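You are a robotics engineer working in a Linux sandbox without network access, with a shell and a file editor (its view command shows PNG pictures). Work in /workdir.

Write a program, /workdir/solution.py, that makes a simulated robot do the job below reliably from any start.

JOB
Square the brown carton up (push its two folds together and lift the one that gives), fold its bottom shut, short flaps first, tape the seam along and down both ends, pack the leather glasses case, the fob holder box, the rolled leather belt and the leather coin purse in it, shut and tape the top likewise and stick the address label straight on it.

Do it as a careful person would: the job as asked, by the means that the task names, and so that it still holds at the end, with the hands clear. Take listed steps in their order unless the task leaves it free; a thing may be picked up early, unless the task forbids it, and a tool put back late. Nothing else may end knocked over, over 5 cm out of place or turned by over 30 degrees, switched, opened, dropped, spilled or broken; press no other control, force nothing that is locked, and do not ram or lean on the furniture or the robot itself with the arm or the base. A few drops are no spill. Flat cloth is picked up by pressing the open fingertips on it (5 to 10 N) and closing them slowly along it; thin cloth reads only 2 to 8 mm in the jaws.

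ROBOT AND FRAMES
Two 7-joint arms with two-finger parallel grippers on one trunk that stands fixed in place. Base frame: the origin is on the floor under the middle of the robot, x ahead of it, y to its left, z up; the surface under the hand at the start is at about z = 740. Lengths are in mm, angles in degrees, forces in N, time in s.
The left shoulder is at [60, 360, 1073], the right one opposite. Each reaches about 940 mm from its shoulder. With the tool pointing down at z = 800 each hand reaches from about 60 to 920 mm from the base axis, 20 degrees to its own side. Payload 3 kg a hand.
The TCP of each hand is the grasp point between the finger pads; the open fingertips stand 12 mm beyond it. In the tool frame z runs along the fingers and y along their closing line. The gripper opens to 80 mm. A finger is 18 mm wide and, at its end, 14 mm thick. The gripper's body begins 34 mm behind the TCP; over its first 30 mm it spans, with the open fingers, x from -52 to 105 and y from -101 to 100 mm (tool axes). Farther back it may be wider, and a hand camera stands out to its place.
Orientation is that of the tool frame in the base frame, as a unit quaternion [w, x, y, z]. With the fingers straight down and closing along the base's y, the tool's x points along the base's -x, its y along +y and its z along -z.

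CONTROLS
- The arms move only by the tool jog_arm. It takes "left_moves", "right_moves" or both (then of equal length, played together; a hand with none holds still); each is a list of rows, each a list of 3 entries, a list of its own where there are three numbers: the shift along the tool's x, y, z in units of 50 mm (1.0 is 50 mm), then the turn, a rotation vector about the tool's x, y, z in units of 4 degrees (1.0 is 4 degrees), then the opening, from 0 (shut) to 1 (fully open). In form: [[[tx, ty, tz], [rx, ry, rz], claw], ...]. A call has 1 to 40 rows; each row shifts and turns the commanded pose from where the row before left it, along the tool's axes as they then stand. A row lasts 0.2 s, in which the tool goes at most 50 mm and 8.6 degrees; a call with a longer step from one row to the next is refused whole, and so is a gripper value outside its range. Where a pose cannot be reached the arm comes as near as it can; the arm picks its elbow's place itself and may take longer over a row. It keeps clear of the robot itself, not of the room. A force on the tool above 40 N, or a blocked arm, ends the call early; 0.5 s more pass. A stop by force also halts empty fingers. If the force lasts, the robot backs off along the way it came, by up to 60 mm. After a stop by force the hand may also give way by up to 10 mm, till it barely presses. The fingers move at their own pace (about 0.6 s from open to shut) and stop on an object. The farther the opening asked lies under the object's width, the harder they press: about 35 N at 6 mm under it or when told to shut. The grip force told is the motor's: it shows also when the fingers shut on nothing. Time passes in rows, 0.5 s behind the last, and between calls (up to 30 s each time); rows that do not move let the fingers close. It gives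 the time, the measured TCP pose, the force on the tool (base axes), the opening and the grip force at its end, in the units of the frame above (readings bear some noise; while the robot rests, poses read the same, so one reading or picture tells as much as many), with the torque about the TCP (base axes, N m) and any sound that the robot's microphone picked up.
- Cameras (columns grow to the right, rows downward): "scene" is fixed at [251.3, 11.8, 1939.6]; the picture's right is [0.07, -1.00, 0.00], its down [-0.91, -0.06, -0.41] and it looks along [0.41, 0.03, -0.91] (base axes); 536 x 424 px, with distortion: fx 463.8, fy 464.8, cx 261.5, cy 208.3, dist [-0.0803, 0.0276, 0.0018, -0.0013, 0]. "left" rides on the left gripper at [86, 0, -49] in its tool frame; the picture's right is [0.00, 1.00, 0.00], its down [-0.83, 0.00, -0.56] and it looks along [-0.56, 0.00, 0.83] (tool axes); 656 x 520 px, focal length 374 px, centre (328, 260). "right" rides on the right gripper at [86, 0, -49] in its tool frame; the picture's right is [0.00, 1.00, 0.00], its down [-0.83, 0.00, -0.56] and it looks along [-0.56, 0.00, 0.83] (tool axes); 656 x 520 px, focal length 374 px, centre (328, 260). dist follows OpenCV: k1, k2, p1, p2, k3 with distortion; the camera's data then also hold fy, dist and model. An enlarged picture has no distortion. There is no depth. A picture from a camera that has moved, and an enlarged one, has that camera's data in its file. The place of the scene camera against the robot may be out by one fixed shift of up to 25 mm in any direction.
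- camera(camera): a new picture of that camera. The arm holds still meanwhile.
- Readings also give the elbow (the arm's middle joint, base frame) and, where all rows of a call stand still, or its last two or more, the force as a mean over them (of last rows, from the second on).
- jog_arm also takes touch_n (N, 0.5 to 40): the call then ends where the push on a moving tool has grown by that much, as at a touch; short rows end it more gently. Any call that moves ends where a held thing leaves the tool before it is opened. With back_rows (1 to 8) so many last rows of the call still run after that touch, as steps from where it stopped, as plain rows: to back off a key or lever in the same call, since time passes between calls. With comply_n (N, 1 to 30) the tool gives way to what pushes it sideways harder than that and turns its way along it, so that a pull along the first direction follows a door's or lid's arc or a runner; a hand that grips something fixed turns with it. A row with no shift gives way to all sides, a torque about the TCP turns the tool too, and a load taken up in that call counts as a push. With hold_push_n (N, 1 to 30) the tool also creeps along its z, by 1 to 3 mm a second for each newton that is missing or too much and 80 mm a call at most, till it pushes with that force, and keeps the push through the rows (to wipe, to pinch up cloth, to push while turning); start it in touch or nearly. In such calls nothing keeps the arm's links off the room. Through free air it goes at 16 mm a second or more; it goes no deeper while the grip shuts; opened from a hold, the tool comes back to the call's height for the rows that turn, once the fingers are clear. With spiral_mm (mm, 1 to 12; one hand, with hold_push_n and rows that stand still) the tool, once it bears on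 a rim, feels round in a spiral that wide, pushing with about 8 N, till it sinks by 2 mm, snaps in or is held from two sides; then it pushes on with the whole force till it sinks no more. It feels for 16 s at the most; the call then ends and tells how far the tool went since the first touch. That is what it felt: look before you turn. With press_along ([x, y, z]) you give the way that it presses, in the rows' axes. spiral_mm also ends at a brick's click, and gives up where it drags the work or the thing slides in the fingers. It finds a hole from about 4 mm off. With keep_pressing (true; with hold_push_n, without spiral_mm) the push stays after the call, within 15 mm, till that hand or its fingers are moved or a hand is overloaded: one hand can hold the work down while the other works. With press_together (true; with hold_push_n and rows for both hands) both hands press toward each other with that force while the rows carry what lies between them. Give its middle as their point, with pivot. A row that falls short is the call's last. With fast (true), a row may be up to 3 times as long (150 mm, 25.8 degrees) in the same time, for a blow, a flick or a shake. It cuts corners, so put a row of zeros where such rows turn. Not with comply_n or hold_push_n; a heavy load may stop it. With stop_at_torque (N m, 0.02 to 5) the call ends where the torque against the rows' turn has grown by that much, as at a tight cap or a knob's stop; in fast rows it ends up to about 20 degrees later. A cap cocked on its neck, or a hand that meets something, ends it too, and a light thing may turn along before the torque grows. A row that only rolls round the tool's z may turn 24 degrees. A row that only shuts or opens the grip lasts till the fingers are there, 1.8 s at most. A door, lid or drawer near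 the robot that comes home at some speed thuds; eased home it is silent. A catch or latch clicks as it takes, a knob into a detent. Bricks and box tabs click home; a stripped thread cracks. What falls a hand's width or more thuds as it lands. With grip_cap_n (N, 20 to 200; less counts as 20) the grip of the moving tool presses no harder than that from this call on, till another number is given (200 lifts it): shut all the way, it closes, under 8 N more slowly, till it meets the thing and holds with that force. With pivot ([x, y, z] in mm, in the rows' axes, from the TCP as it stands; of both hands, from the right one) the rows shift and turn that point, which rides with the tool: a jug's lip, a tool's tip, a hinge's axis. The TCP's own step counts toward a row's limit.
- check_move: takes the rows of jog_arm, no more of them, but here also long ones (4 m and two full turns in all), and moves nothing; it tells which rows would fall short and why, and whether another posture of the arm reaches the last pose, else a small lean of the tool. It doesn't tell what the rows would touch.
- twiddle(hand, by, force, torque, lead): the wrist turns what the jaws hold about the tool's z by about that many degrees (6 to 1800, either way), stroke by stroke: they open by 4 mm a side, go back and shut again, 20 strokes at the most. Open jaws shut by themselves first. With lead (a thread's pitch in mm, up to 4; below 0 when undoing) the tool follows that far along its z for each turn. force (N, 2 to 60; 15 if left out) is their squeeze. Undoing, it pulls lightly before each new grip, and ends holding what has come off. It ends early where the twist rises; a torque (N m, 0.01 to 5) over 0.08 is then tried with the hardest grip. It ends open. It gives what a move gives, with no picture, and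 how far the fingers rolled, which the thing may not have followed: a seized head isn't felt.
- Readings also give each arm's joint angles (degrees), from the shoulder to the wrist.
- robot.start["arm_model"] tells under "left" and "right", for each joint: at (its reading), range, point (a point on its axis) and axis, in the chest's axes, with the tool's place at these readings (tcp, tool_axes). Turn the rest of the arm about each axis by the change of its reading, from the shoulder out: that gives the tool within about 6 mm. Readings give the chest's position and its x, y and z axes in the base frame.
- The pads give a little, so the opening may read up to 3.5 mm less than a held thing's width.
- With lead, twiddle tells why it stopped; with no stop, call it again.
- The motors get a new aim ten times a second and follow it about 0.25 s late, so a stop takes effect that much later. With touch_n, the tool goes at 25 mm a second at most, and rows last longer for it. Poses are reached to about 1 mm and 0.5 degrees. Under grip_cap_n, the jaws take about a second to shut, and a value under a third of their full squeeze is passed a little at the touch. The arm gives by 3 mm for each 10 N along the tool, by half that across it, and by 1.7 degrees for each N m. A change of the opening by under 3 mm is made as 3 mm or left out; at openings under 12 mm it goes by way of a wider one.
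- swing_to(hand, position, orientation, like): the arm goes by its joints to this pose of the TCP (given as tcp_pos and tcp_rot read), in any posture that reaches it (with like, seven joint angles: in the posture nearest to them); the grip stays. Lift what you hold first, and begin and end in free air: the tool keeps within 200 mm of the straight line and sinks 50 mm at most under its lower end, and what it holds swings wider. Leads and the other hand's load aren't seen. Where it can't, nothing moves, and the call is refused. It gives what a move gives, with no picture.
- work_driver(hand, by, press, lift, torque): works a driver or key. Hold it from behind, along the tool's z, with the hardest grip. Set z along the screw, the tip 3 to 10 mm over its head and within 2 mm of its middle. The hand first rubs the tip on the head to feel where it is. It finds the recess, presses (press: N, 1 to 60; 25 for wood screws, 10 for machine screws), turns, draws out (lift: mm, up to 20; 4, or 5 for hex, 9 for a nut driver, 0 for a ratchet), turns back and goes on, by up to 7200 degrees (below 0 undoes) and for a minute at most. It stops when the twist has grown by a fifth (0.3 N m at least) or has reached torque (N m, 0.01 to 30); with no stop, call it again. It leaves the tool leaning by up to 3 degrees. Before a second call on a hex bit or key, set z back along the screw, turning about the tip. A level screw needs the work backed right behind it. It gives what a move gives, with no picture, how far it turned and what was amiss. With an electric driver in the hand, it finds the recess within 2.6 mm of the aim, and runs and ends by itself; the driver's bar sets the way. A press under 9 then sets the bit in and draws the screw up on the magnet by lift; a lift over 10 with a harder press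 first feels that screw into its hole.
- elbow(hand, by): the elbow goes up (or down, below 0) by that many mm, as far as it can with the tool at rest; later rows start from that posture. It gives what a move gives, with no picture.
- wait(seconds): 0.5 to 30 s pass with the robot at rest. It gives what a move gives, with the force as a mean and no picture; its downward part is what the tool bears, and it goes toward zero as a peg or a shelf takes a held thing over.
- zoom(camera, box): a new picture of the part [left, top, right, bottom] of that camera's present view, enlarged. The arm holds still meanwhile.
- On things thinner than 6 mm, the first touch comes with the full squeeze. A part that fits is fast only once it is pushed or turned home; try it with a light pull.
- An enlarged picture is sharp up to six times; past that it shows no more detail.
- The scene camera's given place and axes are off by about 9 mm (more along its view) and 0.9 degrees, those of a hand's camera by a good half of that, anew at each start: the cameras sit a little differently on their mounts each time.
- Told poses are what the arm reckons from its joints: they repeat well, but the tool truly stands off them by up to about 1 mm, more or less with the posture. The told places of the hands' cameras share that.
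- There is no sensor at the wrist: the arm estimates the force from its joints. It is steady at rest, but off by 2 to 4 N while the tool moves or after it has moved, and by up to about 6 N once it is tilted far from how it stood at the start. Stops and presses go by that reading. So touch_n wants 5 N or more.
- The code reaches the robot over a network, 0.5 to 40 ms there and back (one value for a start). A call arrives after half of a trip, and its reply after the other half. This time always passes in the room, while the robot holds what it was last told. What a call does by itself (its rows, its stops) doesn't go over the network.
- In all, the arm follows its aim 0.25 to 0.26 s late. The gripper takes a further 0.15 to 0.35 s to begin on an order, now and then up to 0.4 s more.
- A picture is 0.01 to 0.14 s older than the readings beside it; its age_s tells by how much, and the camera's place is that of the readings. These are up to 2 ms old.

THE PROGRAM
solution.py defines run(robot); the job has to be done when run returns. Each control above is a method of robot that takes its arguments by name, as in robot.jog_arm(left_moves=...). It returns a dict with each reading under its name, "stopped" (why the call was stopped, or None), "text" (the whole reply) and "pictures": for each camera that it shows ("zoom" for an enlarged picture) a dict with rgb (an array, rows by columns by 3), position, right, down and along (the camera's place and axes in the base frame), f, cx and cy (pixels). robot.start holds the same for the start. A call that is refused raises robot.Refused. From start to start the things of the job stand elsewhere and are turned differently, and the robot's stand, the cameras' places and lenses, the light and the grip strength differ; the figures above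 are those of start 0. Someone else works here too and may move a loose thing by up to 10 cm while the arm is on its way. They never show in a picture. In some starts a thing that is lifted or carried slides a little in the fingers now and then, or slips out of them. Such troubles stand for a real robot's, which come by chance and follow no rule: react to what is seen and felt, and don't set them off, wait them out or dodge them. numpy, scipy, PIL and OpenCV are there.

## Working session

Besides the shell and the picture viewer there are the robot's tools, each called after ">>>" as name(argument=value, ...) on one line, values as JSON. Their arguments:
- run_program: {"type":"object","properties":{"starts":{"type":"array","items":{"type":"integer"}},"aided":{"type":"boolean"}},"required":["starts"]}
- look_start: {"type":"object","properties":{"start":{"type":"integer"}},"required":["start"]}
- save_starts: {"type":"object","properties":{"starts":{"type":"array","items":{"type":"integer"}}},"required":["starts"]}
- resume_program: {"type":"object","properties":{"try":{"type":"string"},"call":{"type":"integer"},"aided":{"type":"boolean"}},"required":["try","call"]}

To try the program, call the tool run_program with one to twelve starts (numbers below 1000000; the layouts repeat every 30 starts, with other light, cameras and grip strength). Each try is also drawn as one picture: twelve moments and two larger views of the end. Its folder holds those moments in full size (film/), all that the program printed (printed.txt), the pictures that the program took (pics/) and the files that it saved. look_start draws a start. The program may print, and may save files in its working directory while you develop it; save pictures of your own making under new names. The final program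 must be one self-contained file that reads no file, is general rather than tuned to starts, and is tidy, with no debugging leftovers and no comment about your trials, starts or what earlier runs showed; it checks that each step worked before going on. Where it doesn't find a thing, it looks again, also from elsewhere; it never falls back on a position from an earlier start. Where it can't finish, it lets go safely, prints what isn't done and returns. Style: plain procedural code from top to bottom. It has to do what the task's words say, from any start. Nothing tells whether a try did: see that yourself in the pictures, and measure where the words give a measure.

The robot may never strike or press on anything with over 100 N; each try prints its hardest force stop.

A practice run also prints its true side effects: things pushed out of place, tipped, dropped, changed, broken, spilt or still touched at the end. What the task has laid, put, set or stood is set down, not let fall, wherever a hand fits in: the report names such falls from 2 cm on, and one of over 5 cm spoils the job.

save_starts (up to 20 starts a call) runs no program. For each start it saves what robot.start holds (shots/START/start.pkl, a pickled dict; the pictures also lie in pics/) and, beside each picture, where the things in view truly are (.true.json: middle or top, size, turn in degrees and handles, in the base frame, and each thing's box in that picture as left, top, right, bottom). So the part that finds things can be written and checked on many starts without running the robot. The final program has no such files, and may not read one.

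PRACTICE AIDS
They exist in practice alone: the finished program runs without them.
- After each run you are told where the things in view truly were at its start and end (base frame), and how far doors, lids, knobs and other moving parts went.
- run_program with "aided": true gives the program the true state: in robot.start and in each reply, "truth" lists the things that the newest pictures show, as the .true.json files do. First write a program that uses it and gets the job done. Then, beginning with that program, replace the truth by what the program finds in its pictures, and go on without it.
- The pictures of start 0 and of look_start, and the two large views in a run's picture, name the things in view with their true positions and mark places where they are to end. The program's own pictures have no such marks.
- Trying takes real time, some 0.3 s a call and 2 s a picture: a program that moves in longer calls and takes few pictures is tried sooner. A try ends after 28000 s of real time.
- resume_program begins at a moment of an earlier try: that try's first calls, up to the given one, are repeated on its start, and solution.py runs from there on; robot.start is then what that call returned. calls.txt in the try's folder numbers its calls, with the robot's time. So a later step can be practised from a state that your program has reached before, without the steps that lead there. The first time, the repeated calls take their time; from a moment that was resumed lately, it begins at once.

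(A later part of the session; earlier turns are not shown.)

```bash
cd /workdir; cat src/5_erect.py
```

```text
# ---------------------------------------------------------------- looking at the carton

WORKPLACE = vec(648, -35, 0)        # where the carton stands, seam along x, while it is shut and taped
CLEAR = 1060                        # hands at this height pass over everything


def withdraw():
    """Lift both hands clear of the work, then take each to its own side and open it."""
    paths = {}
    for hand, side in SIDE.items():
        (x, y, z), rotation = bot.aim[hand]
        z = max(z, CLEAR)
        paths[hand] = [(vec(x, y, z), rotation), (vec(min(x, 660), side * max(side * y, 240), z), rotation, 1)]
    move(**paths)


def carton_views(target, yaw=65):
    """Both hands look at the carton from their own sides."""
    withdraw()
    for hand, side in SIDE.items():
        swing(hand, look_pose(target, -side * yaw, 420), [20, 10, 0, 100, 0, 70, 20 - yaw])
    hidden = placed([block(296, 206, TABLE, TABLE + 40)], *BOARD.at)
    hidden += placed([drum(58, TABLE, TABLE + 60, *HUB[:2]), block(310, 60, TABLE, TABLE + 55, 0, -30)], *GUN.at)
    return [(picture, evidence(picture, 'brown', hidden)) for picture in map(take, SIDE)]


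def find_lying(angle):
    """Place, yaw and opening angle of the carton where it lies."""
    for target, yaw in (vec(680, 0, 790), 65), (vec(700, 0, 830), 35):
        views = carton_views(target, yaw)
        fits = []
        for guess in {2, angle}:
            rough = search(views, lambda *at: lying(*at, guess), TABLE + WIDE * sin(guess) * 0.6 + 8,
                           range(-60, 61, 10), (540, 900, -100, 260))
            values = refine(views, lying, (*rough, guess), (8, 8, 4, 3))
            fits.append((agreement(views, lying(*values)), values))
        bot.quality, values = max(fits, key=lambda fit: fit[0])
        if bot.quality > 1.0:
            return values
    raise Failed('the lying carton was not found')


def find_standing(level, guess):
    """Place, yaw, wall angle and upper flaps of the standing carton, starting from a guess at them."""
    def model(*values):
        return standing(level, *values)

    for yaw in 65, 35:
        views = carton_views(vec(*guess[:2], level), yaw)
        for ways in [(0, 0)], [(x, y) for x in (-70, 0, 70) for y in (-70, 0, 70)]:
            fits = []
            for way in ways:
                values = vec(guess[0] + way[0], guess[1] + way[1], *guess[2:])
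                values = refine(views, model, values, (20, 20, 10, 8, 0, 0, 0, 0))
                fits.append((agreement(views, model(*values)), values))
            values = max(fits, key=lambda fit: fit[0])[1]
            for flap in np.eye(8)[[4, 6, 5, 7]]:
                values = min((values + flap * (fold - values @ flap) for fold in (values @ flap, -60, -30, 0, 30, 60, 90)),
                             key=lambda other: round(mismatch(views, model(*other)) / 150))
            values = refine(views, model, values, (4, 4, 2, 2, 8, 8, 8, 8))
            values[4:] = np.minimum(values[4:], 90)
            bot.quality = agreement(views, model(*values))
            if bot.quality > 1.1:
                values[2] = wrap(values[2], 180)
                return values
    raise Failed('the standing carton was not found')


# ---------------------------------------------------------------- squaring the carton up

def slide_flat(at, goal):
    """Press a fingertip of each hand on the flat carton and take it to a goal (x, y, yaw)."""
    def fingers(part, height):
        x, y, yaw = at + (goal - at) * part
        return {hand: (*by_tip(vec(x, y, TABLE + height + thick) + across * heading(yaw + 90),
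                               down(-SIDE[hand] * 90)), 0)
                for hand, across, thick in ((LEFT, 82, 8), (RIGHT, -105, 12))}

    move(**fingers(0, 60))
    move(**fingers(0, -5), step=12, rest=1)
    move(**in_step(fingers(part, -5) for part in np.linspace(0.2, 1, 5)), step=12)
    move(**fingers(1, 60), step=20)


def in_step(moments):
    """Each hand's list of waypoints from a series of moments that name both hands."""
    moments = list(moments)
    return {hand: [moment[hand] for moment in moments] for hand in moments[0]}


def push_folds(x, y, yaw):
    """Push the flat carton's folds together and lift the right one, so that the tube opens."""
    ahead, left = heading(yaw), heading(yaw + 90)

    def fingers(angle, slide, press, lift=0):
        fixed = vec(x, y, TABLE + lift) - 12 * ahead + (LONG / 2 - slide) * left
        giving = fixed - (LONG + WIDE * cos(angle)) * left + (4.6 + WIDE * sin(angle)) * Z
        lean = np.interp(angle, [55, 78], [8, 18])
        return {LEFT: (*by_tip(fixed - press * left + (1.7 + 18 * sin(lean)) * Z,
                               turn(ahead, -lean) @ down(yaw - 90), x=-9), 0),
                RIGHT: (*by_tip(giving + press * left, turn(ahead, 8) @ down(yaw + 90), x=-9), 0)}

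    move(**fingers(2, 0, -10, 40))
    move(**fingers(2, 0, -10), step=10)
    move(**in_step(fingers(angle, 0, 8) for angle in (2, 3, 5, 8)), step=3)
    move(**in_step(fingers(angle, np.interp(angle, [10, 60], [0, 125]), np.interp(angle, [12, 30], [4, 1]))
                   for angle in np.linspace(12, 78, 15)), step=6, sweep=2)
    move(**in_step(fingers(angle, np.interp(angle, [36, 60], [45, 125]), 0) for angle in range(72, 35, -6)), step=8)
    apart = {LEFT: shifted(LEFT, 8 * left), RIGHT: shifted(RIGHT, -35 * left)}
    move(**apart, step=6)


def open_carton():
    """Bring the flat carton between the board and the tape gun, and open it where it lies."""
    goal = vec(612, min(shape_at(BOARD, *BOARD.at)[0][:, 1].min() - 36, 200) - LONG / 2, 0)
    angle = 2
    for _ in range(7):
        values = find_lying(angle)
        if values[3] > 16:
            return values
        if (abs(values[:3] - goal) > (10, 6, 3)).any():
            slide_flat(values[:3], goal)
        else:
            push_folds(*values[:3])
            angle = 32
    raise Failed('the carton did not open')


def stand_up(x, y, yaw, angle):
    """Pinch the upper bottom flap and tip the carton onto its far end. Gives where it should then be."""
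    height = WIDE * sin(angle) + 1.5 * CARD
    hinge = vec(x, y, TABLE + height) - LONG_HINGE * heading(yaw) - WIDE / 2 * cos(angle) * heading(yaw + 90)
    goal = vec(WORKPLACE[0] + height / 2, 0, 0)

    def holding(tilt, part, lift, back=0):
        course = yaw * (1 - part)
        along = heading(course) * cos(tilt) - Z * sin(tilt)
        place = (hinge + (goal - hinge) * part) * vec(1, 1, 0)
        place[2] = TABLE + (2 * LONG_HINGE + FLAP) * sin(tilt) + height * cos(tilt) + lift
        return place - along * (FLAP - 15 + back), tool(along, np.cross(heading(course + 90), along))

    bend = 10
    bend_lift = hinge[2] - holding(bend, 0, 0)[0][2] + (FLAP - 15) * sin(bend)
    ready(LEFT)
    swing(RIGHT, holding(bend, 0, bend_lift + 130, 70), [54, 27, -6, 137, -126, 63, 78])
    go(RIGHT, (*holding(bend, 0, bend_lift - 5, 50), 0.55))
    go(RIGHT, holding(bend, 0, bend_lift - 3), step=12)
    grip(RIGHT, 0)
    if not 1 < opening(RIGHT) < 8:
        raise Failed('the flap was missed')
    go(RIGHT, [holding(tilt, part, lift) for tilt, part, lift in
               ((12, 0, 8), (25, 0.1, 12), (40, 0.3, 12), (55, 0.5, 12), (70, 0.75, 12), (90, 1, 14))], step=15, sweep=4)
    go(RIGHT, holding(90, 1, -2), step=5, rest=2)
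    grip(RIGHT, 0.4)
    go(RIGHT, shifted(RIGHT, 60 * Z), step=15)
    return vec(WORKPLACE[0], 0, -90, angle, 0, 0, 0, 0)


def squeeze_standing(x, y, yaw, angle, most):
    """Push the standing carton's two folds together till its walls meet at the angle most."""
    course = wrap(yaw + angle / 2 + 90, 180) - 90       # along the folds' bisector, to the right

    def fingers(now, part, gap, lift=0):
        middle = vec(x, y, 0) + (vec(WORKPLACE[0], 0, 0) - vec(x, y, 0)) * part + (BOTTOM_UP + 16 + lift) * Z
        way = course + (-90 - course) * part
        diagonal = LONG * heading(way - now / 2) + WIDE * heading(way + now / 2)
        moment = {}
        for hand, side in SIDE.items():
            along = side * heading(way) * cos(10) - Z * sin(10)
            point = middle - side * (diagonal / 2 + (2 + gap) * heading(way))
            moment[hand] = (*by_tip(point, tool(along, np.cross(along, Z)), x=9), 0)
        return moment

    for hand in SIDE:
        ready(hand)
        swing(hand, fingers(angle, 0, 60, 170)[hand], SIDEWAYS)
    move(**fingers(angle, 0, 25))
    move(**fingers(angle, 0, 0), step=8)
    rest = max(angle, 0.6 * most)
    move(**in_step(fingers(now, min(1, (now - angle) / min(30, most - angle)), 0)
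                   for now in np.linspace(angle, most, 16)[1:]), step=4, rest=3)
    move(**in_step(fingers(now, 1, 0) for now in np.linspace(most, rest - 12, 9)), step=6)
    move(**fingers(rest - 12, 1, 40), step=15)
    return vec(WORKPLACE[0], 0, -90 - rest / 2, rest, 0, 0, 0, 0)


SIDEWAYS = [5, 42, -5, 104, 88, 82, 33]


def align(values, level):
    """Pinch both long flaps and set the open carton square at the workplace, its seam along x."""
    goal = vec(*WORKPLACE, 90.5 if level == BOTTOM_UP else values[3], *values[4:])

    def pinch(at, height):
        x, y, yaw, angle = at[:4]
        offset = heading(yaw + angle) * WIDE / 2 + heading(yaw + 90) * CARD / 2 + heading(yaw) * 55
        return {hand: (vec(x, y, level + LONG_HINGE + FLAP - 18 + height) + side * offset, down(yaw), 0.5)
                for hand, side in SIDE.items()}

    def shut(moment):
        return {hand: (*goal[:2], 0) for hand, goal in moment.items()}

    withdraw()
    move(**pinch(values, 70))
    move(**pinch(values, 0), step=15)
    move(**shut(pinch(values, 0)), rest=3)
    if not all(1 < opening(hand) < 8 for hand in SIDE):
        raise Failed('a flap was missed')
    move(**in_step([shut(pinch(values + (goal - values) * part, 3)) for part in np.linspace(0, 1, 9)]
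                   + [shut(pinch(goal, -1))]), step=10, sweep=4, rest=1)
    move(**pinch(goal, -1), rest=2)
    move(**pinch(goal, 70), step=20)
    return goal


def square_carton(values):
    """Fold the standing tube beyond square, so that it springs back to square, and align it."""
    most = 135
    for _ in range(6):
        values = find_standing(BOTTOM_UP, values)
        if (abs(values[:4] - (*WORKPLACE, 90)) < (8, 10, 4, 2.5)).all():
            return values
        if values[3] < 87.5:
            values = squeeze_standing(*values[:4], most)
            most = 137
        else:
            values = align(values, BOTTOM_UP)
    raise Failed('the carton did not stay square')


def survey():
    pictures = calibrate_cameras()
    for item, hand, region in (BOARD, LEFT, (600, 860, 200, 480)), (GUN, RIGHT, (560, 900, -480, -100)):
        item.at, quality = locate(item, [picture for picture in pictures if picture.camera == hand], region)
        if quality < 0.8:
            raise Failed(f'the {item.name} was not found')
```

```bash
cd /workdir; cat src/6_shut.py
```

```text
# ---------------------------------------------------------------- folding an end shut
# At a flap, a fingertip's place is (inward, up) from the flap's hinge.

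def carton_axes(values):
    return vec(values[0], values[1], 0), heading(values[2]), heading(values[2] + 90)


def fold_short_flaps(values, level):
    """Each hand bends one short flap beyond level with one finger; then the left hand takes over both."""
    middle, seam, left = carton_axes(values)
    depth = {LEFT: 11, RIGHT: 2} if level == UPRIGHT else {LEFT: 13, RIGHT: 13}     # the contents are in the way

    def fingers(inward, up, lean=0, sink=0):
        moment = {}
        for hand, end in (LEFT, -1), (RIGHT, 1):
            point = middle + end * ((LONG / 2 - inward) * seam - 15 * left)
            point[2] = level + SHORT_HINGE + up - sink * depth[hand]
            rotation = turn(seam, 12 * end) @ turn(left, -lean * (end > 0)) @ tool(-Z, -end * seam)
            moment[hand] = (*by_tip(point, rotation, y=47), 1)
        return moment

    withdraw()
    move(**fingers(-24, 105, 15))
    move(**fingers(-24, 60, 15), step=25)
    move(**in_step([fingers(-5, 56, 15), fingers(12, 30, 10), fingers(26, 3), fingers(31, 0, sink=1)]), step=6, rest=1)
    move(left=fingers(24, 30)[LEFT], right=fingers(31, -2)[RIGHT], step=10)
    go(LEFT, [fingers(15, 75)[LEFT], on_short_flaps(values, level, -16, 75), on_short_flaps(values, level, -16, 48)], step=25)
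    go(LEFT, [on_short_flaps(values, level, along, up) for along, up in ((-8, 32), (-2, 14), (0, -2 - depth[RIGHT] * 0.7))],
       step=5, rest=1)
    go(RIGHT, [fingers(28, 30)[RIGHT], fingers(10, 105, 10)[RIGHT]], step=20)


def on_short_flaps(values, level, along, up, aside=24):
    """Pose of the left hand with an open finger over each short flap."""
    middle, seam, left = carton_axes(values)
    point = middle + aside * left + along * seam + (level + SHORT_HINGE + up) * Z
    return (*by_tip(point, turn(seam, -14) @ tool(-Z, seam)), 1)


def on_flap_edge(hand, values, level, fold, depth):
    """Pose of a hand whose shut fingertips bear on the free edge of the long flap on its side."""
    middle, seam, left = carton_axes(values)
    side = SIDE[hand]
    point = middle + side * (WIDE / 2 + CARD / 2 * cos(fold) - FLAP * sin(fold)) * left
    point += 42 * seam * (hand == RIGHT)
    point[2] = level + LONG_HINGE + FLAP * cos(fold) + np.interp(fold, [0, 60, 90], [0, CARD, CARD + 5])
    rotation = tool(-Z * cos(28) - side * left * sin(28), side * seam)
    return (*by_tip(point + depth * rotation[:, 2], rotation, x=-2), 0)


def fold_long_flaps(values, level):
    """Bring the right long flap over the short ones, which the left hand holds till then; then the left one.

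    The long flaps are pressed on their edges, so that the push also holds the carton to the table."""
    middle, seam, left = carton_axes(values)

    def backing(gap, up):
        point = middle - (WIDE / 2 + CARD + gap) * left + (level + LONG_HINGE + up) * Z
        return (*by_tip(point, tool(-Z * cos(28) + left * sin(28), -seam), x=-9), 1)

    def stroke(hand, folds, press=3):
        return [on_flap_edge(hand, values, level, fold, press) for fold in folds]

    go(RIGHT, stroke(RIGHT, [values[4]], -50) + stroke(RIGHT, [values[4]], -12), step=25)
    go(RIGHT, stroke(RIGHT, np.linspace(values[4], 41, 6)), step=4)
    go(LEFT, [on_short_flaps(values, level, 0, up, aside) for up, aside in ((18, 30), (45, 46), (100, 54))]
       + stroke(LEFT, [values[6]], -60), step=20)
    go(RIGHT, stroke(RIGHT, [50, 60, 70, 80, 90]) + stroke(RIGHT, [90], 8), step=4, rest=1)
    go(RIGHT, stroke(RIGHT, [75, 60, 45, 30], -2) + stroke(RIGHT, [25], -35), step=10)
    go(RIGHT, [backing(25, 80), backing(15, -20)], step=25)
    go(RIGHT, backing(0, -20), step=8)
    go(LEFT, stroke(LEFT, [values[6]], -12), step=20)
    go(LEFT, stroke(LEFT, np.linspace(values[6], 90, 10)) + stroke(LEFT, [90], 8), step=4, rest=1)
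    go(LEFT, stroke(LEFT, [75, 60, 45, 30], -2) + stroke(LEFT, [25], -60), step=10)
    go(RIGHT, backing(30, 0), step=15)


def shut_end(values, level):
    """Fold the upper flaps, short ones first. Gives the carton's values afterwards."""
    fold_short_flaps(values, level)
    fold_long_flaps(values, level)
    return find_standing(level, vec(*values[:4], 40, 87, 40, 87))


# ---------------------------------------------------------------- taping

GUN_GRIP = vec(-38, -18, 0), tool(vec(sin(25), 0, -cos(25)), -Y)    # the hand's pose in the gun's frame


def on_gun(at, back=0):
    """The hand's pose on the gun where it lies, or so far back along the fingers."""
    rotation = turn(Z, at[2])
    place = vec(at[0], at[1], GUN_LEVEL) + rotation @ (GUN_GRIP[0] - back * GUN_GRIP[1][:, 2])
    return place, rotation @ GUN_GRIP[1]


def with_roller(point, seam, lean):
    """The hand's pose that has the gun's roller at a point, its handle leaning toward the robot."""
    ahead, side = -Z * cos(lean) + seam * sin(lean), Z * sin(lean) + seam * cos(lean)
    axes = np.column_stack([ahead, side, np.cross(ahead, side)])
    return point + axes @ (bot.gun_grip[0] - ROLLER), axes @ bot.gun_grip[1]


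def pick_gun():
    swing(RIGHT, on_gun(GUN.at, 260), [10, 10, 1, 115, 0, 50, -170])
    go(RIGHT, (*on_gun(GUN.at, 130), 0.7), rest=1)
    GUN.at, quality = locate(GUN, [take(RIGHT)], (560, 900, -480, -100))
    go(RIGHT, on_gun(GUN.at, 50))
    go(RIGHT, on_gun(GUN.at), step=12)
    grip(RIGHT, 0)
    if not 15 < opening(RIGHT) < 28:
        raise Failed('the tape gun was missed')
    bot.gun_grip = GUN_GRIP
    take(RIGHT)
    go(RIGHT, shifted(RIGHT, 50 * Z), step=15, rest=1)
    take(RIGHT)


def return_gun():
    place, rotation = on_gun(GUN.at)
    go(RIGHT, with_roller(vec(640, -250, 880), X, 0))
    go(RIGHT, [(place + 200 * Z, rotation), (place + 20 * Z, rotation)], step=30)
    go(RIGHT, (place, rotation), step=6, rest=1)
    grip(RIGHT, 0.6)
    go(RIGHT, on_gun(GUN.at, 120), step=25)


def lay_tape(values, level):
    """Roll tape up the far wall, along the seam and down the near wall, and cut it there."""
    middle, seam, left = carton_axes(values)
    top, wall = level + LONG_HINGE + CARD + 1, LONG / 2 + CARD
    rest = np.clip(min(values[4], values[6]) - 3, 15, 75)

    def roller(along, up, lean=0):
        return with_roller(middle + along * seam + (top + up) * Z, seam, lean)

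    def on_both(up, claw, aside=0):
        point = middle - 70 * seam + aside * left + (top + up) * Z
        return (*by_tip(point, turn(left, -12) @ tool(-Z, left), x=9), claw)

    def closing(fold):
        """The fingers follow the flaps' edges inward as they press them down."""
        half = np.clip(edge(fold) - max(edge(rest) - 40, -5), 8, 40)
        return on_both((FLAP - max(0, half - edge(fold)) / sin(fold)) * cos(fold) - CARD * (1 - sin(fold)) - 3, half / 40)

    def edge(fold):
        return WIDE / 2 + CARD * cos(fold) - FLAP * sin(fold)

    def beside(up, aside=0):
        point = middle - 10 * seam + (62 + aside) * left + (top + up) * Z
        return (*by_tip(point, tool(-Z * cos(33) - left * sin(33), seam), x=9), 1)

    go(RIGHT, [shifted(RIGHT, 170 * Z), with_roller(vec(740, -190, top + 30), seam, 10)])
    go(LEFT, [on_both(120, 1), on_both(FLAP * cos(rest) + 8, 1)])
    go(LEFT, [closing(fold) for fold in np.linspace(rest, 85, 12)] + [on_both(-11, 0.2)], step=4, rest=1)
    go(RIGHT, [roller(wall + 25, 20, 10), roller(wall + 20, -40)], rest=1)
    take(RIGHT)
    go(RIGHT, roller(wall + 7.5, -40), step=3, rest=2)
    go(RIGHT, [roller(wall + along, up) for along, up in ((7.5, 0), (8, 8), (2, 13), (-6, 11), (-15, 8), (-45, 7))], step=4)
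    go(LEFT, [on_both(40, 0.2), on_both(70, 1, 200), beside(60, 120), beside(20)], step=30)
    go(LEFT, beside(-11), step=6, rest=1)
    go(RIGHT, [roller(-20, 7, 25), roller(-96, 7, 38)], step=6, sweep=3)
    go(RIGHT, [roller(-wall - 8 * sin(a), 8 * cos(a), 38 + a / 13) for a in (0, 30, 60, 90)]
       + [roller(-wall - 8, -58, 45)], step=4, sweep=2, rest=1)
    bot.heard = ''
    go(RIGHT, [roller(-wall - 45, -58, 45), roller(-wall - 80, -58, 25), roller(-wall - 120, -58, 5)], step=8, sweep=3)
    if 'snap' not in bot.heard:
        raise Failed('the tape was not cut')
    go(RIGHT, roller(-wall - 90, 30, 5), step=25)
    go(LEFT, [beside(40), beside(120, 200)], step=30)


def tape_end(values, level):
    withdraw()
    ready(LEFT)
    pick_gun()
    lay_tape(values, level)
    return_gun()
    return find_standing(level, vec(*values[:4], 90, 90, 90, 90))
```

```bash
cd /workdir; cat src/7_pack.py src/hook.py
```

```text
# ---------------------------------------------------------------- turning the carton over and packing it

def turn_over(values):
    """Hold the long walls between the open fingertips of both hands and roll the carton upright."""
    start = vec(*values[:3])
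    between, goal = vec(WORKPLACE[0], -3, 0), vec(*WORKPLACE)

    def hands(at, height, gap, roll=0, lean=14):
        middle, seam, left = carton_axes(at)
        moment = {}
        for hand, side in SIDE.items():
            rotation = turn(seam, side * lean) @ turn(left, roll) @ tool(-side * left, side * seam)
            point = middle + height * Z + side * (WIDE / 2 + CARD + gap + 9 * sin(lean)) * left
            moment[hand] = (*by_tip(point, rotation), 1)
        return moment

    low, squeeze = BOTTOM_UP - 20, -7
    ready(RIGHT)
    swing(LEFT, hands(start, 960, 60)[LEFT], [-3, 55, 15, 80, 52, 75, -130])
    swing(RIGHT, hands(start, 960, 60)[RIGHT], [1, 36, 19, 115, 105, 43, -150])
    move(**hands(start, 888, 15))
    move(**in_step([hands(start, 888, squeeze), hands(start, 896, squeeze), hands(between, 896, squeeze),
                    hands(between, 888, squeeze), hands(between, 888, 6)]), step=6)
    move(**hands(between, low, 6), step=15)
    move(**hands(between, low, squeeze), step=4, rest=1)
    move(**in_step([hands(between, low + 40, squeeze), hands(between, 925, squeeze, lean=0)]), step=15, sweep=4)
    move(**in_step(hands(between, 925, squeeze, roll, 0) for roll in (60, 120, 180)), sweep=6)
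    move(**in_step([hands(goal, 880, squeeze, 180, 0), hands(goal, UPRIGHT + 50, squeeze, 180)]), step=12, sweep=4)
    move(**hands(goal, UPRIGHT + 19, squeeze, 180), step=5, rest=1)
    move(**hands(goal, UPRIGHT + 19, 12, 180), step=6)
    move(**hands(goal, 980, 40, 180))
    return vec(*goal, 90, 0, 0, 0, 0)


def at_long_flaps(values, inward, up, lean):
    """Poses of both hands' shut fingertips, each at the long flap on its side."""
    middle, seam, left = carton_axes(values)
    moment = {}
    for hand, side in SIDE.items():
        point = middle + side * ((WIDE / 2 - inward) * left - 20 * seam) + (UPRIGHT + LONG_HINGE + up) * Z
        moment[hand] = (*by_tip(point, tool(-Z * cos(lean) - side * left * sin(lean), side * seam)), 0)
    return moment


def spread_flaps(values, most):
    """Bend both long top flaps outward to an angle. Gives the carton's values afterwards."""
    def tips(fold):
        radius = np.interp(-fold, [0, 90, 125], [55, 48, 42])
        return at_long_flaps(values, radius * sin(fold) + 9 * cos(fold), radius * cos(fold) - 4 * sin(fold), 20)

    inside = 22 + FLAP * sin(max(0, values[4], values[6]))
    withdraw()
    move(**at_long_flaps(values, inside, 110, 20))
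    move(**at_long_flaps(values, inside, 55, 20), step=12)
    move(**in_step(map(tips, np.linspace(0, most, 6))), step=6)
    move(**in_step([tips(most / 2), at_long_flaps(values, -15, 130, 20)]), step=15)
    return find_standing(UPRIGHT, vec(*values[:4], most / 2, values[5], most / 2, values[7]))


def raise_flaps(values, most):
    """Bend both spread flaps inward to an angle. Gives the carton's values afterwards."""
    def tips(fold):
        return at_long_flaps(values, 54 * sin(fold) - 11 * cos(fold), 54 * cos(fold) + 8 * sin(fold), 30)

    withdraw()
    move(**in_step([at_long_flaps(values, -92, 100, 30), at_long_flaps(values, -90, 12, 30)]), step=25)
    move(**in_step(map(tips, np.linspace(-70, most, 6))), step=6)
    move(**in_step([tips(-20), at_long_flaps(values, -55, 60, 30), at_long_flaps(values, -55, 130, 30)]), step=12)
    return find_standing(UPRIGHT, vec(*values[:4], -8, values[5], -8, values[7]))


def stand_flaps(values):
    """Make both long flaps rest just outside upright, where the short ones pass between them."""
    most = 20
    for _ in range(6):
        folds = values[[4, 6]]
        if folds.max() > -1:
            values, most = spread_flaps(values, -55), most - 10
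        elif folds.min() < -15:
            values = raise_flaps(values, most)
            most += max(0, -1.3 * (7 + values[[4, 6]].max()))
        else:
            return values
    raise Failed('the long flaps did not stay upright')


GRIP_DEPTH = 14             # how far the fingertips reach down an item's sides
CARRY = 945                 # the TCP's height at which a held item clears the spread flaps


def over_item(item, height):
    """The hand's pose with its fingertips at a height over an item's top, closing across its width."""
    yaw = -45 if item.period < 180 else wrap(item.at[2] + 70, 180) - 70
    return by_tip(vec(*item.at[:2], item.level + item.size[2] + height), down(yaw))


def see_item(item, around, reach, hidden):
    """Take a picture, and place an item that lies within reach of a point. Tells whether it was seen."""
    x, y = around[:2]
    picture = take(LEFT)
    for _ in range(2):
        at, quality = locate(item, [picture], (x - reach, x + reach, y - reach, y + reach), hidden)
        on_board = abs((at - BOARD.at) * vec(1, 1, 0) @ turn(Z, BOARD.at[2]))[:2] < (145, 100)
        level, item.level = item.level, BOARD_TOP if on_board.all() else TABLE
        if level == item.level:
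            break
    if quality > 0.7:
        item.at = at
    return quality > 0.7


def pick_item(item, hidden):
    """Find an item, follow it while the hand comes down, and lift it. Tells whether that worked."""
    for target, yaw in (BOARD.at[:2], 0), ((700, 200), -30), ((740, 450), 20), (BOARD.at[:2], -90):
        go(LEFT, (*look_pose(vec(*target, BOARD_TOP), yaw, 350), 1), rest=1)
        if see_item(item, target, 220, hidden):
            break
    else:
        raise Failed(f'the {item.name} was not found')
    for height in 90, 20, 20:
        aimed = item.at
        go(LEFT, over_item(item, height), rest=1)
        if not see_item(item, aimed, 60, hidden):
            break
        if height == 20 and np.linalg.norm((item.at - aimed)[:2]) < 4:
            if go(LEFT, over_item(item, -GRIP_DEPTH), step=6, touch_n=10):
                grip(LEFT, 0, grip_cap_n=22)
                if holds(item):
                    go(LEFT, shifted(LEFT, 50 * Z), step=15, rest=1)
                    return holds(item)
                grip(LEFT, 1)
            break
    back_off(LEFT, 60 * Z)
    return False


def holds(item):
    return -10 < opening(LEFT) - item.size[1] < 5


def lower_item(item, values, along, floor):
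    """Take the held item down into the carton as far as the hand fits, and let go of it there."""
    middle, seam, _ = carton_axes(values)
    rotation = down(values[2] - 180 * (along < 0))      # the camera has room only toward the middle

    def at(height):
        return middle + along * seam + height * Z, rotation

    place, held = bot.aim[LEFT]
    half_way = held @ turn(turn_between(held, rotation), 0.5)
    go(LEFT, [(vec(min(place[0], 760), place[1] - 30, CARRY), half_way), at(CARRY)], step=30)
    take(LEFT)
    lowest = max(floor + item.size[2] - GRIP_DEPTH + TIP - 1, 805)
    go(LEFT, at(lowest + 30), step=15)
    go(LEFT, at(lowest), step=5, rest=1)
    grip(LEFT, (item.size[1] + 9) / 80)
    go(LEFT, at(CARRY), step=15)
    take(LEFT)


def pack(values):
    floor = TABLE + 2 * CARD + 1
    carton = standing(UPRIGHT, *values)
    for item, along, below in (CASE, -7, 0), (FOB_BOX, -45, 30), (BELT, 38, 30), (PURSE, 42, 58):
        if not any(pick_item(item, carton) for _ in range(5)):
            raise Failed(f'the {item.name} could not be picked up')
        lower_item(item, values, along, floor + below)
    grip(LEFT, 1, grip_cap_n=200)




# ================================================================ development hooks (never in the final build)
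import pickle, os, time, sys
from PIL import Image
np.set_printoptions(precision=1, suppress=True, linewidth=170)
D = SimpleNamespace(n=0, truth={}, fresh={}, seen=[], log=None, verbose=False, t0=0)
def log(*a):
    print(*a, file=D.log); D.log.flush()
def note(r):
    if r.get('truth') is not None and r.get('pictures'):
        D.seen = []
        for t in r['truth']:
            n = t['name'].replace('brown carton ', ''); D.truth[n] = D.fresh[n] = t; D.seen.append(n)
_command, _move, _take, _swing = command, move, take, swing
def command(name, **kw):
    D.n += 1
    r = _command(name, **kw); note(r)
    odd = [l[:170] for l in r['text'].split('\n') if 'heard' in l or 'reach' in l or 'stopped' in l]
    if odd and name != 'check_move': log('  !', D.n, odd)
    return r
def caller():
    f = sys._getframe(2)
    while f.f_code.co_name in ('go', 'grip', 'move', 'ready', 'overhead', 'take', 'swing', 'split') or f.f_code.co_name.startswith('<'): f = f.f_back
    return '%s:%d' % (f.f_code.co_name, f.f_lineno)
def margin(h):
    q = np.array(bot.reading[h + '_joint angles']); lo = np.array([-164, -99, -164, 6, -164, -33, -209]); hi = np.array([164, 99, 164, 174, 164, 179, 119])
    return np.minimum(q - lo, hi - q).min()
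def hands(left, right): return {h: p if isinstance(p, list) else [p] for h, p in ((LEFT, left), (RIGHT, right)) if p is not None}
def move(left=None, right=None, **pace):
    who = caller(); paths = hands(left, right)
    try: done = _move(left, right, **pace)
    except Failed:
        log('  FAIL', who, *[np.round(bot.reading[h + '_joint angles']).astype(int) for h in paths], *[pose(h)[0] for h in paths], 'F', *[force(h) for h in paths]); raise
    for h in paths:
        e = pose(h)[0] - bot.aim[h][0]; m = margin(h)
        if D.verbose or np.linalg.norm(e) > 2.5 or m < 4 or not done:
            log('%d %s %s (%.0f %.0f %.0f) e(%.0f %.0f %.0f) F(%.0f %.0f %.0f) o%.0f' % (D.n, who, h[0], *pose(h)[0], *e, *force(h), opening(h)), np.round(bot.reading[h + '_joint angles']).astype(int) if m < 8 else '')
    return done
def take(camera):
    p = _take(camera)
    pickle.dump(dict(pic=vars(p), who=caller(), truth={n: D.truth[n] for n in D.seen}, fix=bot.fix, reading={k: v for k, v in bot.reading.items() if k not in ('pictures', 'truth', 'arm_model')}), open('p_%03d.pkl' % D.n, 'wb'))
    return p
def joints(): log('  q', *[np.round(bot.reading[h + '_joint angles']).astype(int) for h in SIDE])
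def state(tag=''):
    o = []
    for n in D.seen:
        t = D.truth[n]
        if 'now' in t and abs(t['now']) > 1.5 and (n not in ('left wall', 'right wall') or 'back wall' not in D.seen): o.append('%s=%d' % (''.join(w[0] for w in n.split()), t['now']))
        elif n == 'brown carton': o.append('@%d,%d,%d y%s t%s' % (*t['centre'], t.get('yaw'), t.get('tilt')))
    log('  ##', D.n, tag, ' '.join(sorted(o)))
def peek(name, c=(680, 0, 800), rad=260):
    if not hasattr(D, 'scene'): D.scene = (bot.robot.start.get('pictures') or {}).get('scene') or command('camera', camera='scene')['pictures']['scene']
    q = D.scene; d = vec(*c) - q['position']; u = vec(q['cx'], q['cy']) + q['f'] * vec(d @ q['right'], d @ q['down']) / (d @ q['along']); k = min(211, rad * q['f'] / np.linalg.norm(d)) * vec(1.26, 1)
    u = np.clip(u, k, vec(536, 424) - k); r = command('zoom', camera='scene', box=[int(e) for e in (*(u - k), *(u + k))])
    Image.fromarray(np.uint8(next(iter(r['pictures'].values()))['rgb'])).save('s_%s.png' % name); state(name)
def snap(h, name): Image.fromarray(take(h).rgb).save('s_%s.png' % name)
def keep():
    pickle.dump(dict(fix=bot.fix, green=bot.green, at={t.name: t.at for t in THINGS}), open('state.pkl', 'wb'))
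def restore(run):
    import glob
    d = pickle.load(open(glob.glob('/workdir/runs/%03d_*' % run)[0] + '/state.pkl', 'rb')); bot.fix, bot.green = d['fix'], d['green']
    for t in THINGS: t.at = d['at'][t.name]
THINGS = BOARD, GUN, LABEL, CASE, FOB_BOX, BELT, PURSE
TN = {'order board': 'order board', 'tape gun': 'red tape gun', 'address label': 'address label', 'glasses case': 'leather glasses case', 'fob holder box': 'fob holder box', 'belt': 'rolled leather belt', 'coin purse': 'leather coin purse'}
_locate, _find_lying, _find_standing = locate, find_lying, find_standing
def locate(item, *a, **k):
    at, q = _locate(item, *a, **k); t = D.truth.get(TN[item.name])
    log('  see', D.n, item.name, at, 'q%.1f' % q, *(['err', vec(*(at[:2] - t['centre'][:2]), wrap(at[2] - t['yaw'] - (90 if item in (BOARD, LABEL) else 0), item.period) * (item is not BELT))] if t else []))
    return at, q
def find_lying(*a, **k):
    v = _find_lying(*a, **k); t = D.truth.get('brown carton'); keep()
    log('  see', D.n, 'lying', v, 'q%.1f' % bot.quality, *(['err', v - vec(*t['centre'][:2], t['yaw'] + 90, 180 - D.truth['back wall']['now'])] if t and 'back wall' in D.truth else []))
    return v
def find_standing(*a, **k):
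    D.fresh = {}; v = _find_standing(*a, **k); t = D.fresh; keep(); o = []
    for a, b in (('brown carton', 'back wall'), ('left wall', 'right wall')):
        if a in t and b in t: o = ['err', v[:2] - (vec(*t[a]['centre']) + t[b]['centre'])[:2] / 2]
    if 'brown carton' in t: o += ['yaw %.1f' % wrap(v[2] - t['brown carton']['yaw'], 180)]
    if 'back wall' in t: o += ['ang %.0f' % (180 - t['back wall']['now'])]
    log('  see', D.n, 'standing', np.round(v).astype(int), 'q%.1f' % bot.quality, *o, *['%s=%d' % (''.join(w[0] for w in n.split()[:2]), t[n]['now']) for n in sorted(t) if 'flap' in n and abs(t[n]['now']) > 2])
    return v
def dev_begin(robot):
    D.log = open('log.txt', 'w'); D.t0 = time.time()
    bot.robot, bot.reading = robot, robot.start; note(robot.start)
    for h in SIDE:
        bot.aim[h] = pose(h); bot.claw[h] = 0 if robot.start[h + '_gripper_force'] > 5 else min(1, opening(h) / 80)
    bot.fix = {c: np.zeros(6) for c in SIDE}
def run(robot):
    dev_begin(robot)
    try: main()
    except Failed as e:
        log('FAILED', e); peek('fail', rad=400)
    log('real s %.0f robot s %.0f calls %d' % (time.time() - D.t0, bot.reading['t'], D.n))
_move1 = move
def stepwise(on=True):
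    """split every move into one call per waypoint, with a log line and truth for each"""
    global move
    def split(left=None, right=None, **pace):
        paths = hands(left, right)
        for k in range(max(map(len, paths.values()))):
            if not _move1(**{h: p[min(k, len(p) - 1)] for h, p in paths.items()}, **pace): return False
            if on == 2: command('camera', camera='scene'); state()
        return True
    move = split if on else _move1; D.verbose = bool(on)
def dry(fn, *a, **k):
    """run a step without moving: collect its waypoints and give them to check_move"""
    global move, take, swing
    saved = move, take, swing, dict(bot.aim), dict(bot.claw); seq = {h: [] for h in SIDE}; who = []
    def rec(left=None, right=None, **pace):
        paths = hands(left, right); n = max(map(len, paths.values()))
        for i in sorted({*range(0, n, max(1, n // 3)), n - 1}):
            for h in SIDE:
                if h in paths: bot.aim[h] = paths[h][min(i, len(paths[h]) - 1)][:2]
                seq[h].append(bot.aim[h])
            who.append(caller())
    move = rec; take = lambda h: None; swing = lambda h, g, j: rec(**{h: g})
    try: fn(*a, **k)
    finally: move, take, swing, bot.aim, bot.claw = saved
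    rows, _ = plan_rows({h: s[:40] for h, s in seq.items()}, 1e4, 1e4)
    r = command('check_move', **{h + '_moves': rows[h] for h in SIDE})
    return r['text'], who
from scipy.optimize import nnls
def gjk(a, b):
    if np.linalg.norm(a.mean(0) - b.mean(0)) > 330: return 200.
    d = (a[:, None] - b[None]).reshape(-1, 3); w, _ = nnls(np.vstack([d.T, 3e3 * np.ones(len(d))]), vec(0, 0, 0, 3e3), maxiter=2000)
    return np.linalg.norm(w @ d / w.sum())
def fine_hand(p, R, claw):
    o = {'slab': np.vstack([block(38, 200, -36, -34), block(52, 204, -85, -60), block(62, 120, -104, -100)]), 'box': block(24, 30, -82, -46, -41), 'cam': block(30, 26, -81, -47, 90), 'arm': block(60, 26, -100, -80, 55), 'wrist': drum(46, -260, -104)[::1]}
    for s in 1, -1: o['f%d' % s] = np.vstack([block(18, 14, 10, 12, 0, s * (claw * 40 + 7)), block(21, 26, -34, -20, 0, s * (claw * 40 + 13))])
    return {k: v @ R.T + p for k, v in o.items()}
def clearance(L, R_):
    a, b = fine_hand(*L), fine_hand(*R_)
    if getattr(D, 'gun', 0):
        for k, v in dict(roll=drum(56, -29, 29, *HUB[:2]), handle=HANDLE, head=block(120, 50, -29, 29, 95, -40)).items(): b[k] = (v - GUN_GRIP[0]) @ GUN_GRIP[1] @ R_[1].T + R_[0]
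    return min((gjk(u, v), i, j) for i, u in a.items() for j, v in b.items())
def offline(fn, *a, **k):
    """run a step on paper: least hand-to-hand clearance of each move"""
    global move, take, swing
    saved = move, take, swing, dict(bot.aim), dict(bot.claw)
    def rec(left=None, right=None, **pace):
        paths = hands(left, right); best = (999,)
        for i in range(max(map(len, paths.values()))):
            old = dict(bot.aim)
            for h in paths:
                g = paths[h][min(i, len(paths[h]) - 1)]; bot.aim[h] = g[:2]; bot.claw[h] = g[2] if len(g) > 2 else bot.claw[h]
            for f in (.25, .5, .75, 1):
                st = [(old[h][0] + f * (bot.aim[h][0] - old[h][0]), old[h][1] @ turn(turn_between(old[h][1], bot.aim[h][1]), f), bot.claw[h]) for h in SIDE]
                best = min(best, (*clearance(*st), i + f))
        if best[0] < 40: print('%s gap %.0f L.%s R.%s at %.2f' % (caller(), *best))
        return True
    move = rec; take = lambda h: None; swing = lambda h, g, j: rec(**{h: g})
    try: fn(*a, **k)
    finally: move, take, swing, bot.aim, bot.claw = saved
def rectify(p, origin, u, v, name, size=(160, 130), k=3):
    g = origin + np.stack(np.meshgrid(np.arange(-size[0] / 2, size[0] / 2, 1 / k), np.arange(-15, size[1] - 15, 1 / k)), -1) @ np.array([u, v])
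    im = cv2.remap(p.rgb, np.float32(project(p, g)), None, cv2.INTER_CUBIC)
    for d in range(0, size[1] - 15, 10): cv2.line(im, (0, (d + 15) * k), (30 if d % 50 else 70, (d + 15) * k), (0, 255, 255), 1)
    Image.fromarray(im).save('s_%s.png' % name)
```

```bash
cd /workdir; cat dev/mk.sh dev/show.py dev/paper.py dev/off.py dev/x3.py dev/x4.py tmp/p1.py
```

```text
#!/bin/bash
# dev build: src parts + hook + experiment -> solution.py
cd /workdir; cat src/[0-9]_*.py src/hook.py "$@" > solution.py; python3 -m py_compile solution.py
#!/usr/bin/env python3
"""show.py [-r run] [-c cols] [-s scale] names... : log + montage of the last run"""
import sys,glob,os,argparse
sys.path.insert(0,'/workdir/tmp'); from mont import mont
a=argparse.ArgumentParser(); a.add_argument('-r'); a.add_argument('-c',type=int,default=3); a.add_argument('-s',type=float,default=.7); a.add_argument('-q',action='store_true'); a.add_argument('-t',type=int,default=60); a.add_argument('n',nargs='*'); a=a.parse_args()
d=sorted(glob.glob('/workdir/runs/%s*'%(a.r or '')),key=lambda p:int(os.path.basename(p).split('_')[0]))[-1]
print(d)
if not a.q and os.path.exists(d+'/log.txt'): print(''.join(open(d+'/log.txt').readlines()[-a.t:]))
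fs=[f for n in a.n for f in sorted(glob.glob(d+'/s_'+n+'.png'))] if a.n else sorted(glob.glob(d+'/s_*.png'))
if fs: mont(fs,'/workdir/tmp/m.png',a.c,a.s,labels=[os.path.basename(f)[2:-4] for f in fs])
"""offline: exec this; gives src + hook with hands at their sides"""
import glob,sys
for _f in sorted(glob.glob('/workdir/src/[0-9]_*.py'))+['/workdir/src/hook.py']: exec(compile(open(_f).read(),_f,'exec'))
sys.path.insert(0,'/workdir/dev'); sys.path.insert(0,'/workdir/tmp')
for h in SIDE: bot.aim[h]=(vec(620,240*SIDE[h],1100),down(-65*SIDE[h])); bot.claw[h]=1
import json
def layouts():
    for d in sorted(glob.glob('/workdir/shots/*'), key=lambda d: int(d.split('/')[-1])):
        T={}
        for f in glob.glob(d+'/pics/*.true.json'):
            j=json.load(open(f)); j=j if isinstance(j,list) else j.get('things',j)
            for t in j: T[t['name']]=t
        yield int(d.split('/')[-1]),T
def solids(T):
    o={}
    for n,t in T.items():
        c=vec(*t['centre']) if 'centre' in t else None
        if n=='red tape gun':
            for k,v in dict(roll=drum(56,-29,29,*HUB[:2]),handle=HANDLE,head=block(60,50,-29,29,125,-40)).items(): o[k]=v@turn(Z,t['yaw']).T+c
        elif n=='address label': o['label']=block(100,150,-75,2)@turn(Z,t['yaw']).T+c
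        elif any(k in n for k in('leather','fob','order board')) and 'goal' not in n:
            s=t['size']; o[n]=block(s[0],s[1],-s[2]/2,s[2]/2)@turn(Z,t['yaw']).T+c
    return o
def against(poses):
    """least clearance between hands at poses [(p,R,claw)] and the things, per layout"""
    out=[]
    for k,T in layouts():
        S=solids(T); out.append((*min((gjk(u,v),i,j) for P in poses for i,u in fine_hand(*P).items() for j,v in S.items()),k))
    return [('%.0f'%a,*b) for a,*b in sorted(out)]
"""offline helpers: exec this"""
import glob,pickle,json,time,sys,os
for _f in sorted(glob.glob('/workdir/src/[0-9]_*.py')): exec(compile(open(_f).read(),_f,'exec'))
sys.path.insert(0,'/workdir/tmp'); sys.path.insert(0,'/workdir/dev'); from mont import mont
from PIL import Image
np.set_printoptions(precision=1,suppress=True,linewidth=190)
def rundir(r): return glob.glob('/workdir/runs/%03d_*'%r)[0]
def load(r,n,fix=None):
    d=pickle.load(open(rundir(r)+'/p_%03d.pkl'%n,'rb')); p=SimpleNamespace(**d['pic']); bot.reading=d['reading']
    p.hands=[s for h in SIDE for s in hand_shape(h)[3 if h==p.camera else 0:]]
    p.truth=d['truth']; p.who=d['who']; p.n=n; p.fix=d['fix']
    return corrected(p,(fix or d['fix'])[p.camera])
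def numbers(r): return sorted(int(f[-7:-4]) for f in glob.glob(rundir(r)+'/p_*.pkl'))
def outline(p,*shapes,img=None):
    im=(p.rgb if img is None else img).copy()
    for sh,c in zip(shapes,[(255,255,0),(0,255,255),(255,0,255)]*9):
        cs,_=cv2.findContours(cover(p,sh),cv2.RETR_LIST,cv2.CHAIN_APPROX_NONE); cv2.drawContours(im,cs,-1,c,1)
    return Image.fromarray(im)
def evimg(e): return np.dstack([np.uint8(127+127*e)]*3)
TN={'order board':'order board','tape gun':'red tape gun','address label':'address label','glasses case':'leather glasses case','fob holder box':'fob holder box','belt':'rolled leather belt','coin purse':'leather coin purse'}
def err(item,at,T):
    t=T[TN[item.name]]; yaw=t['yaw']+(90 if item in(BOARD,LABEL) else 0)
    return vec(at[0]-t['centre'][0],at[1]-t['centre'][1],wrap(at[2]-yaw,item.period) if item is not BELT else 0)
def main():
    restore(72)
    v=vec(651,-35,1,90,-1,1,-3,0)
    stepwise(2)
    fold_short_flaps(v,UPRIGHT); stepwise(0); D.verbose=True; fold_long_flaps(v,UPRIGHT)
    v=find_standing(UPRIGHT, vec(*v[:4], 40, 87, 40, 87))
    v=tape_end(v,UPRIGHT); peek('taped')
def main():
    survey(); keep()
    v=stand_up(*open_carton())
    v=square_carton(v); peek('square')
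    v=shut_end(v,BOTTOM_UP); peek('shut')
    D.verbose=True
    v=tape_end(v,BOTTOM_UP); peek('taped')
exec(open('/workdir/dev/paper.py').read())
v=vec(650,-35,0,90,-3,0,-3,0)
offline(lambda:(fold_short_flaps(v,UPRIGHT),fold_long_flaps(v,UPRIGHT)))
```

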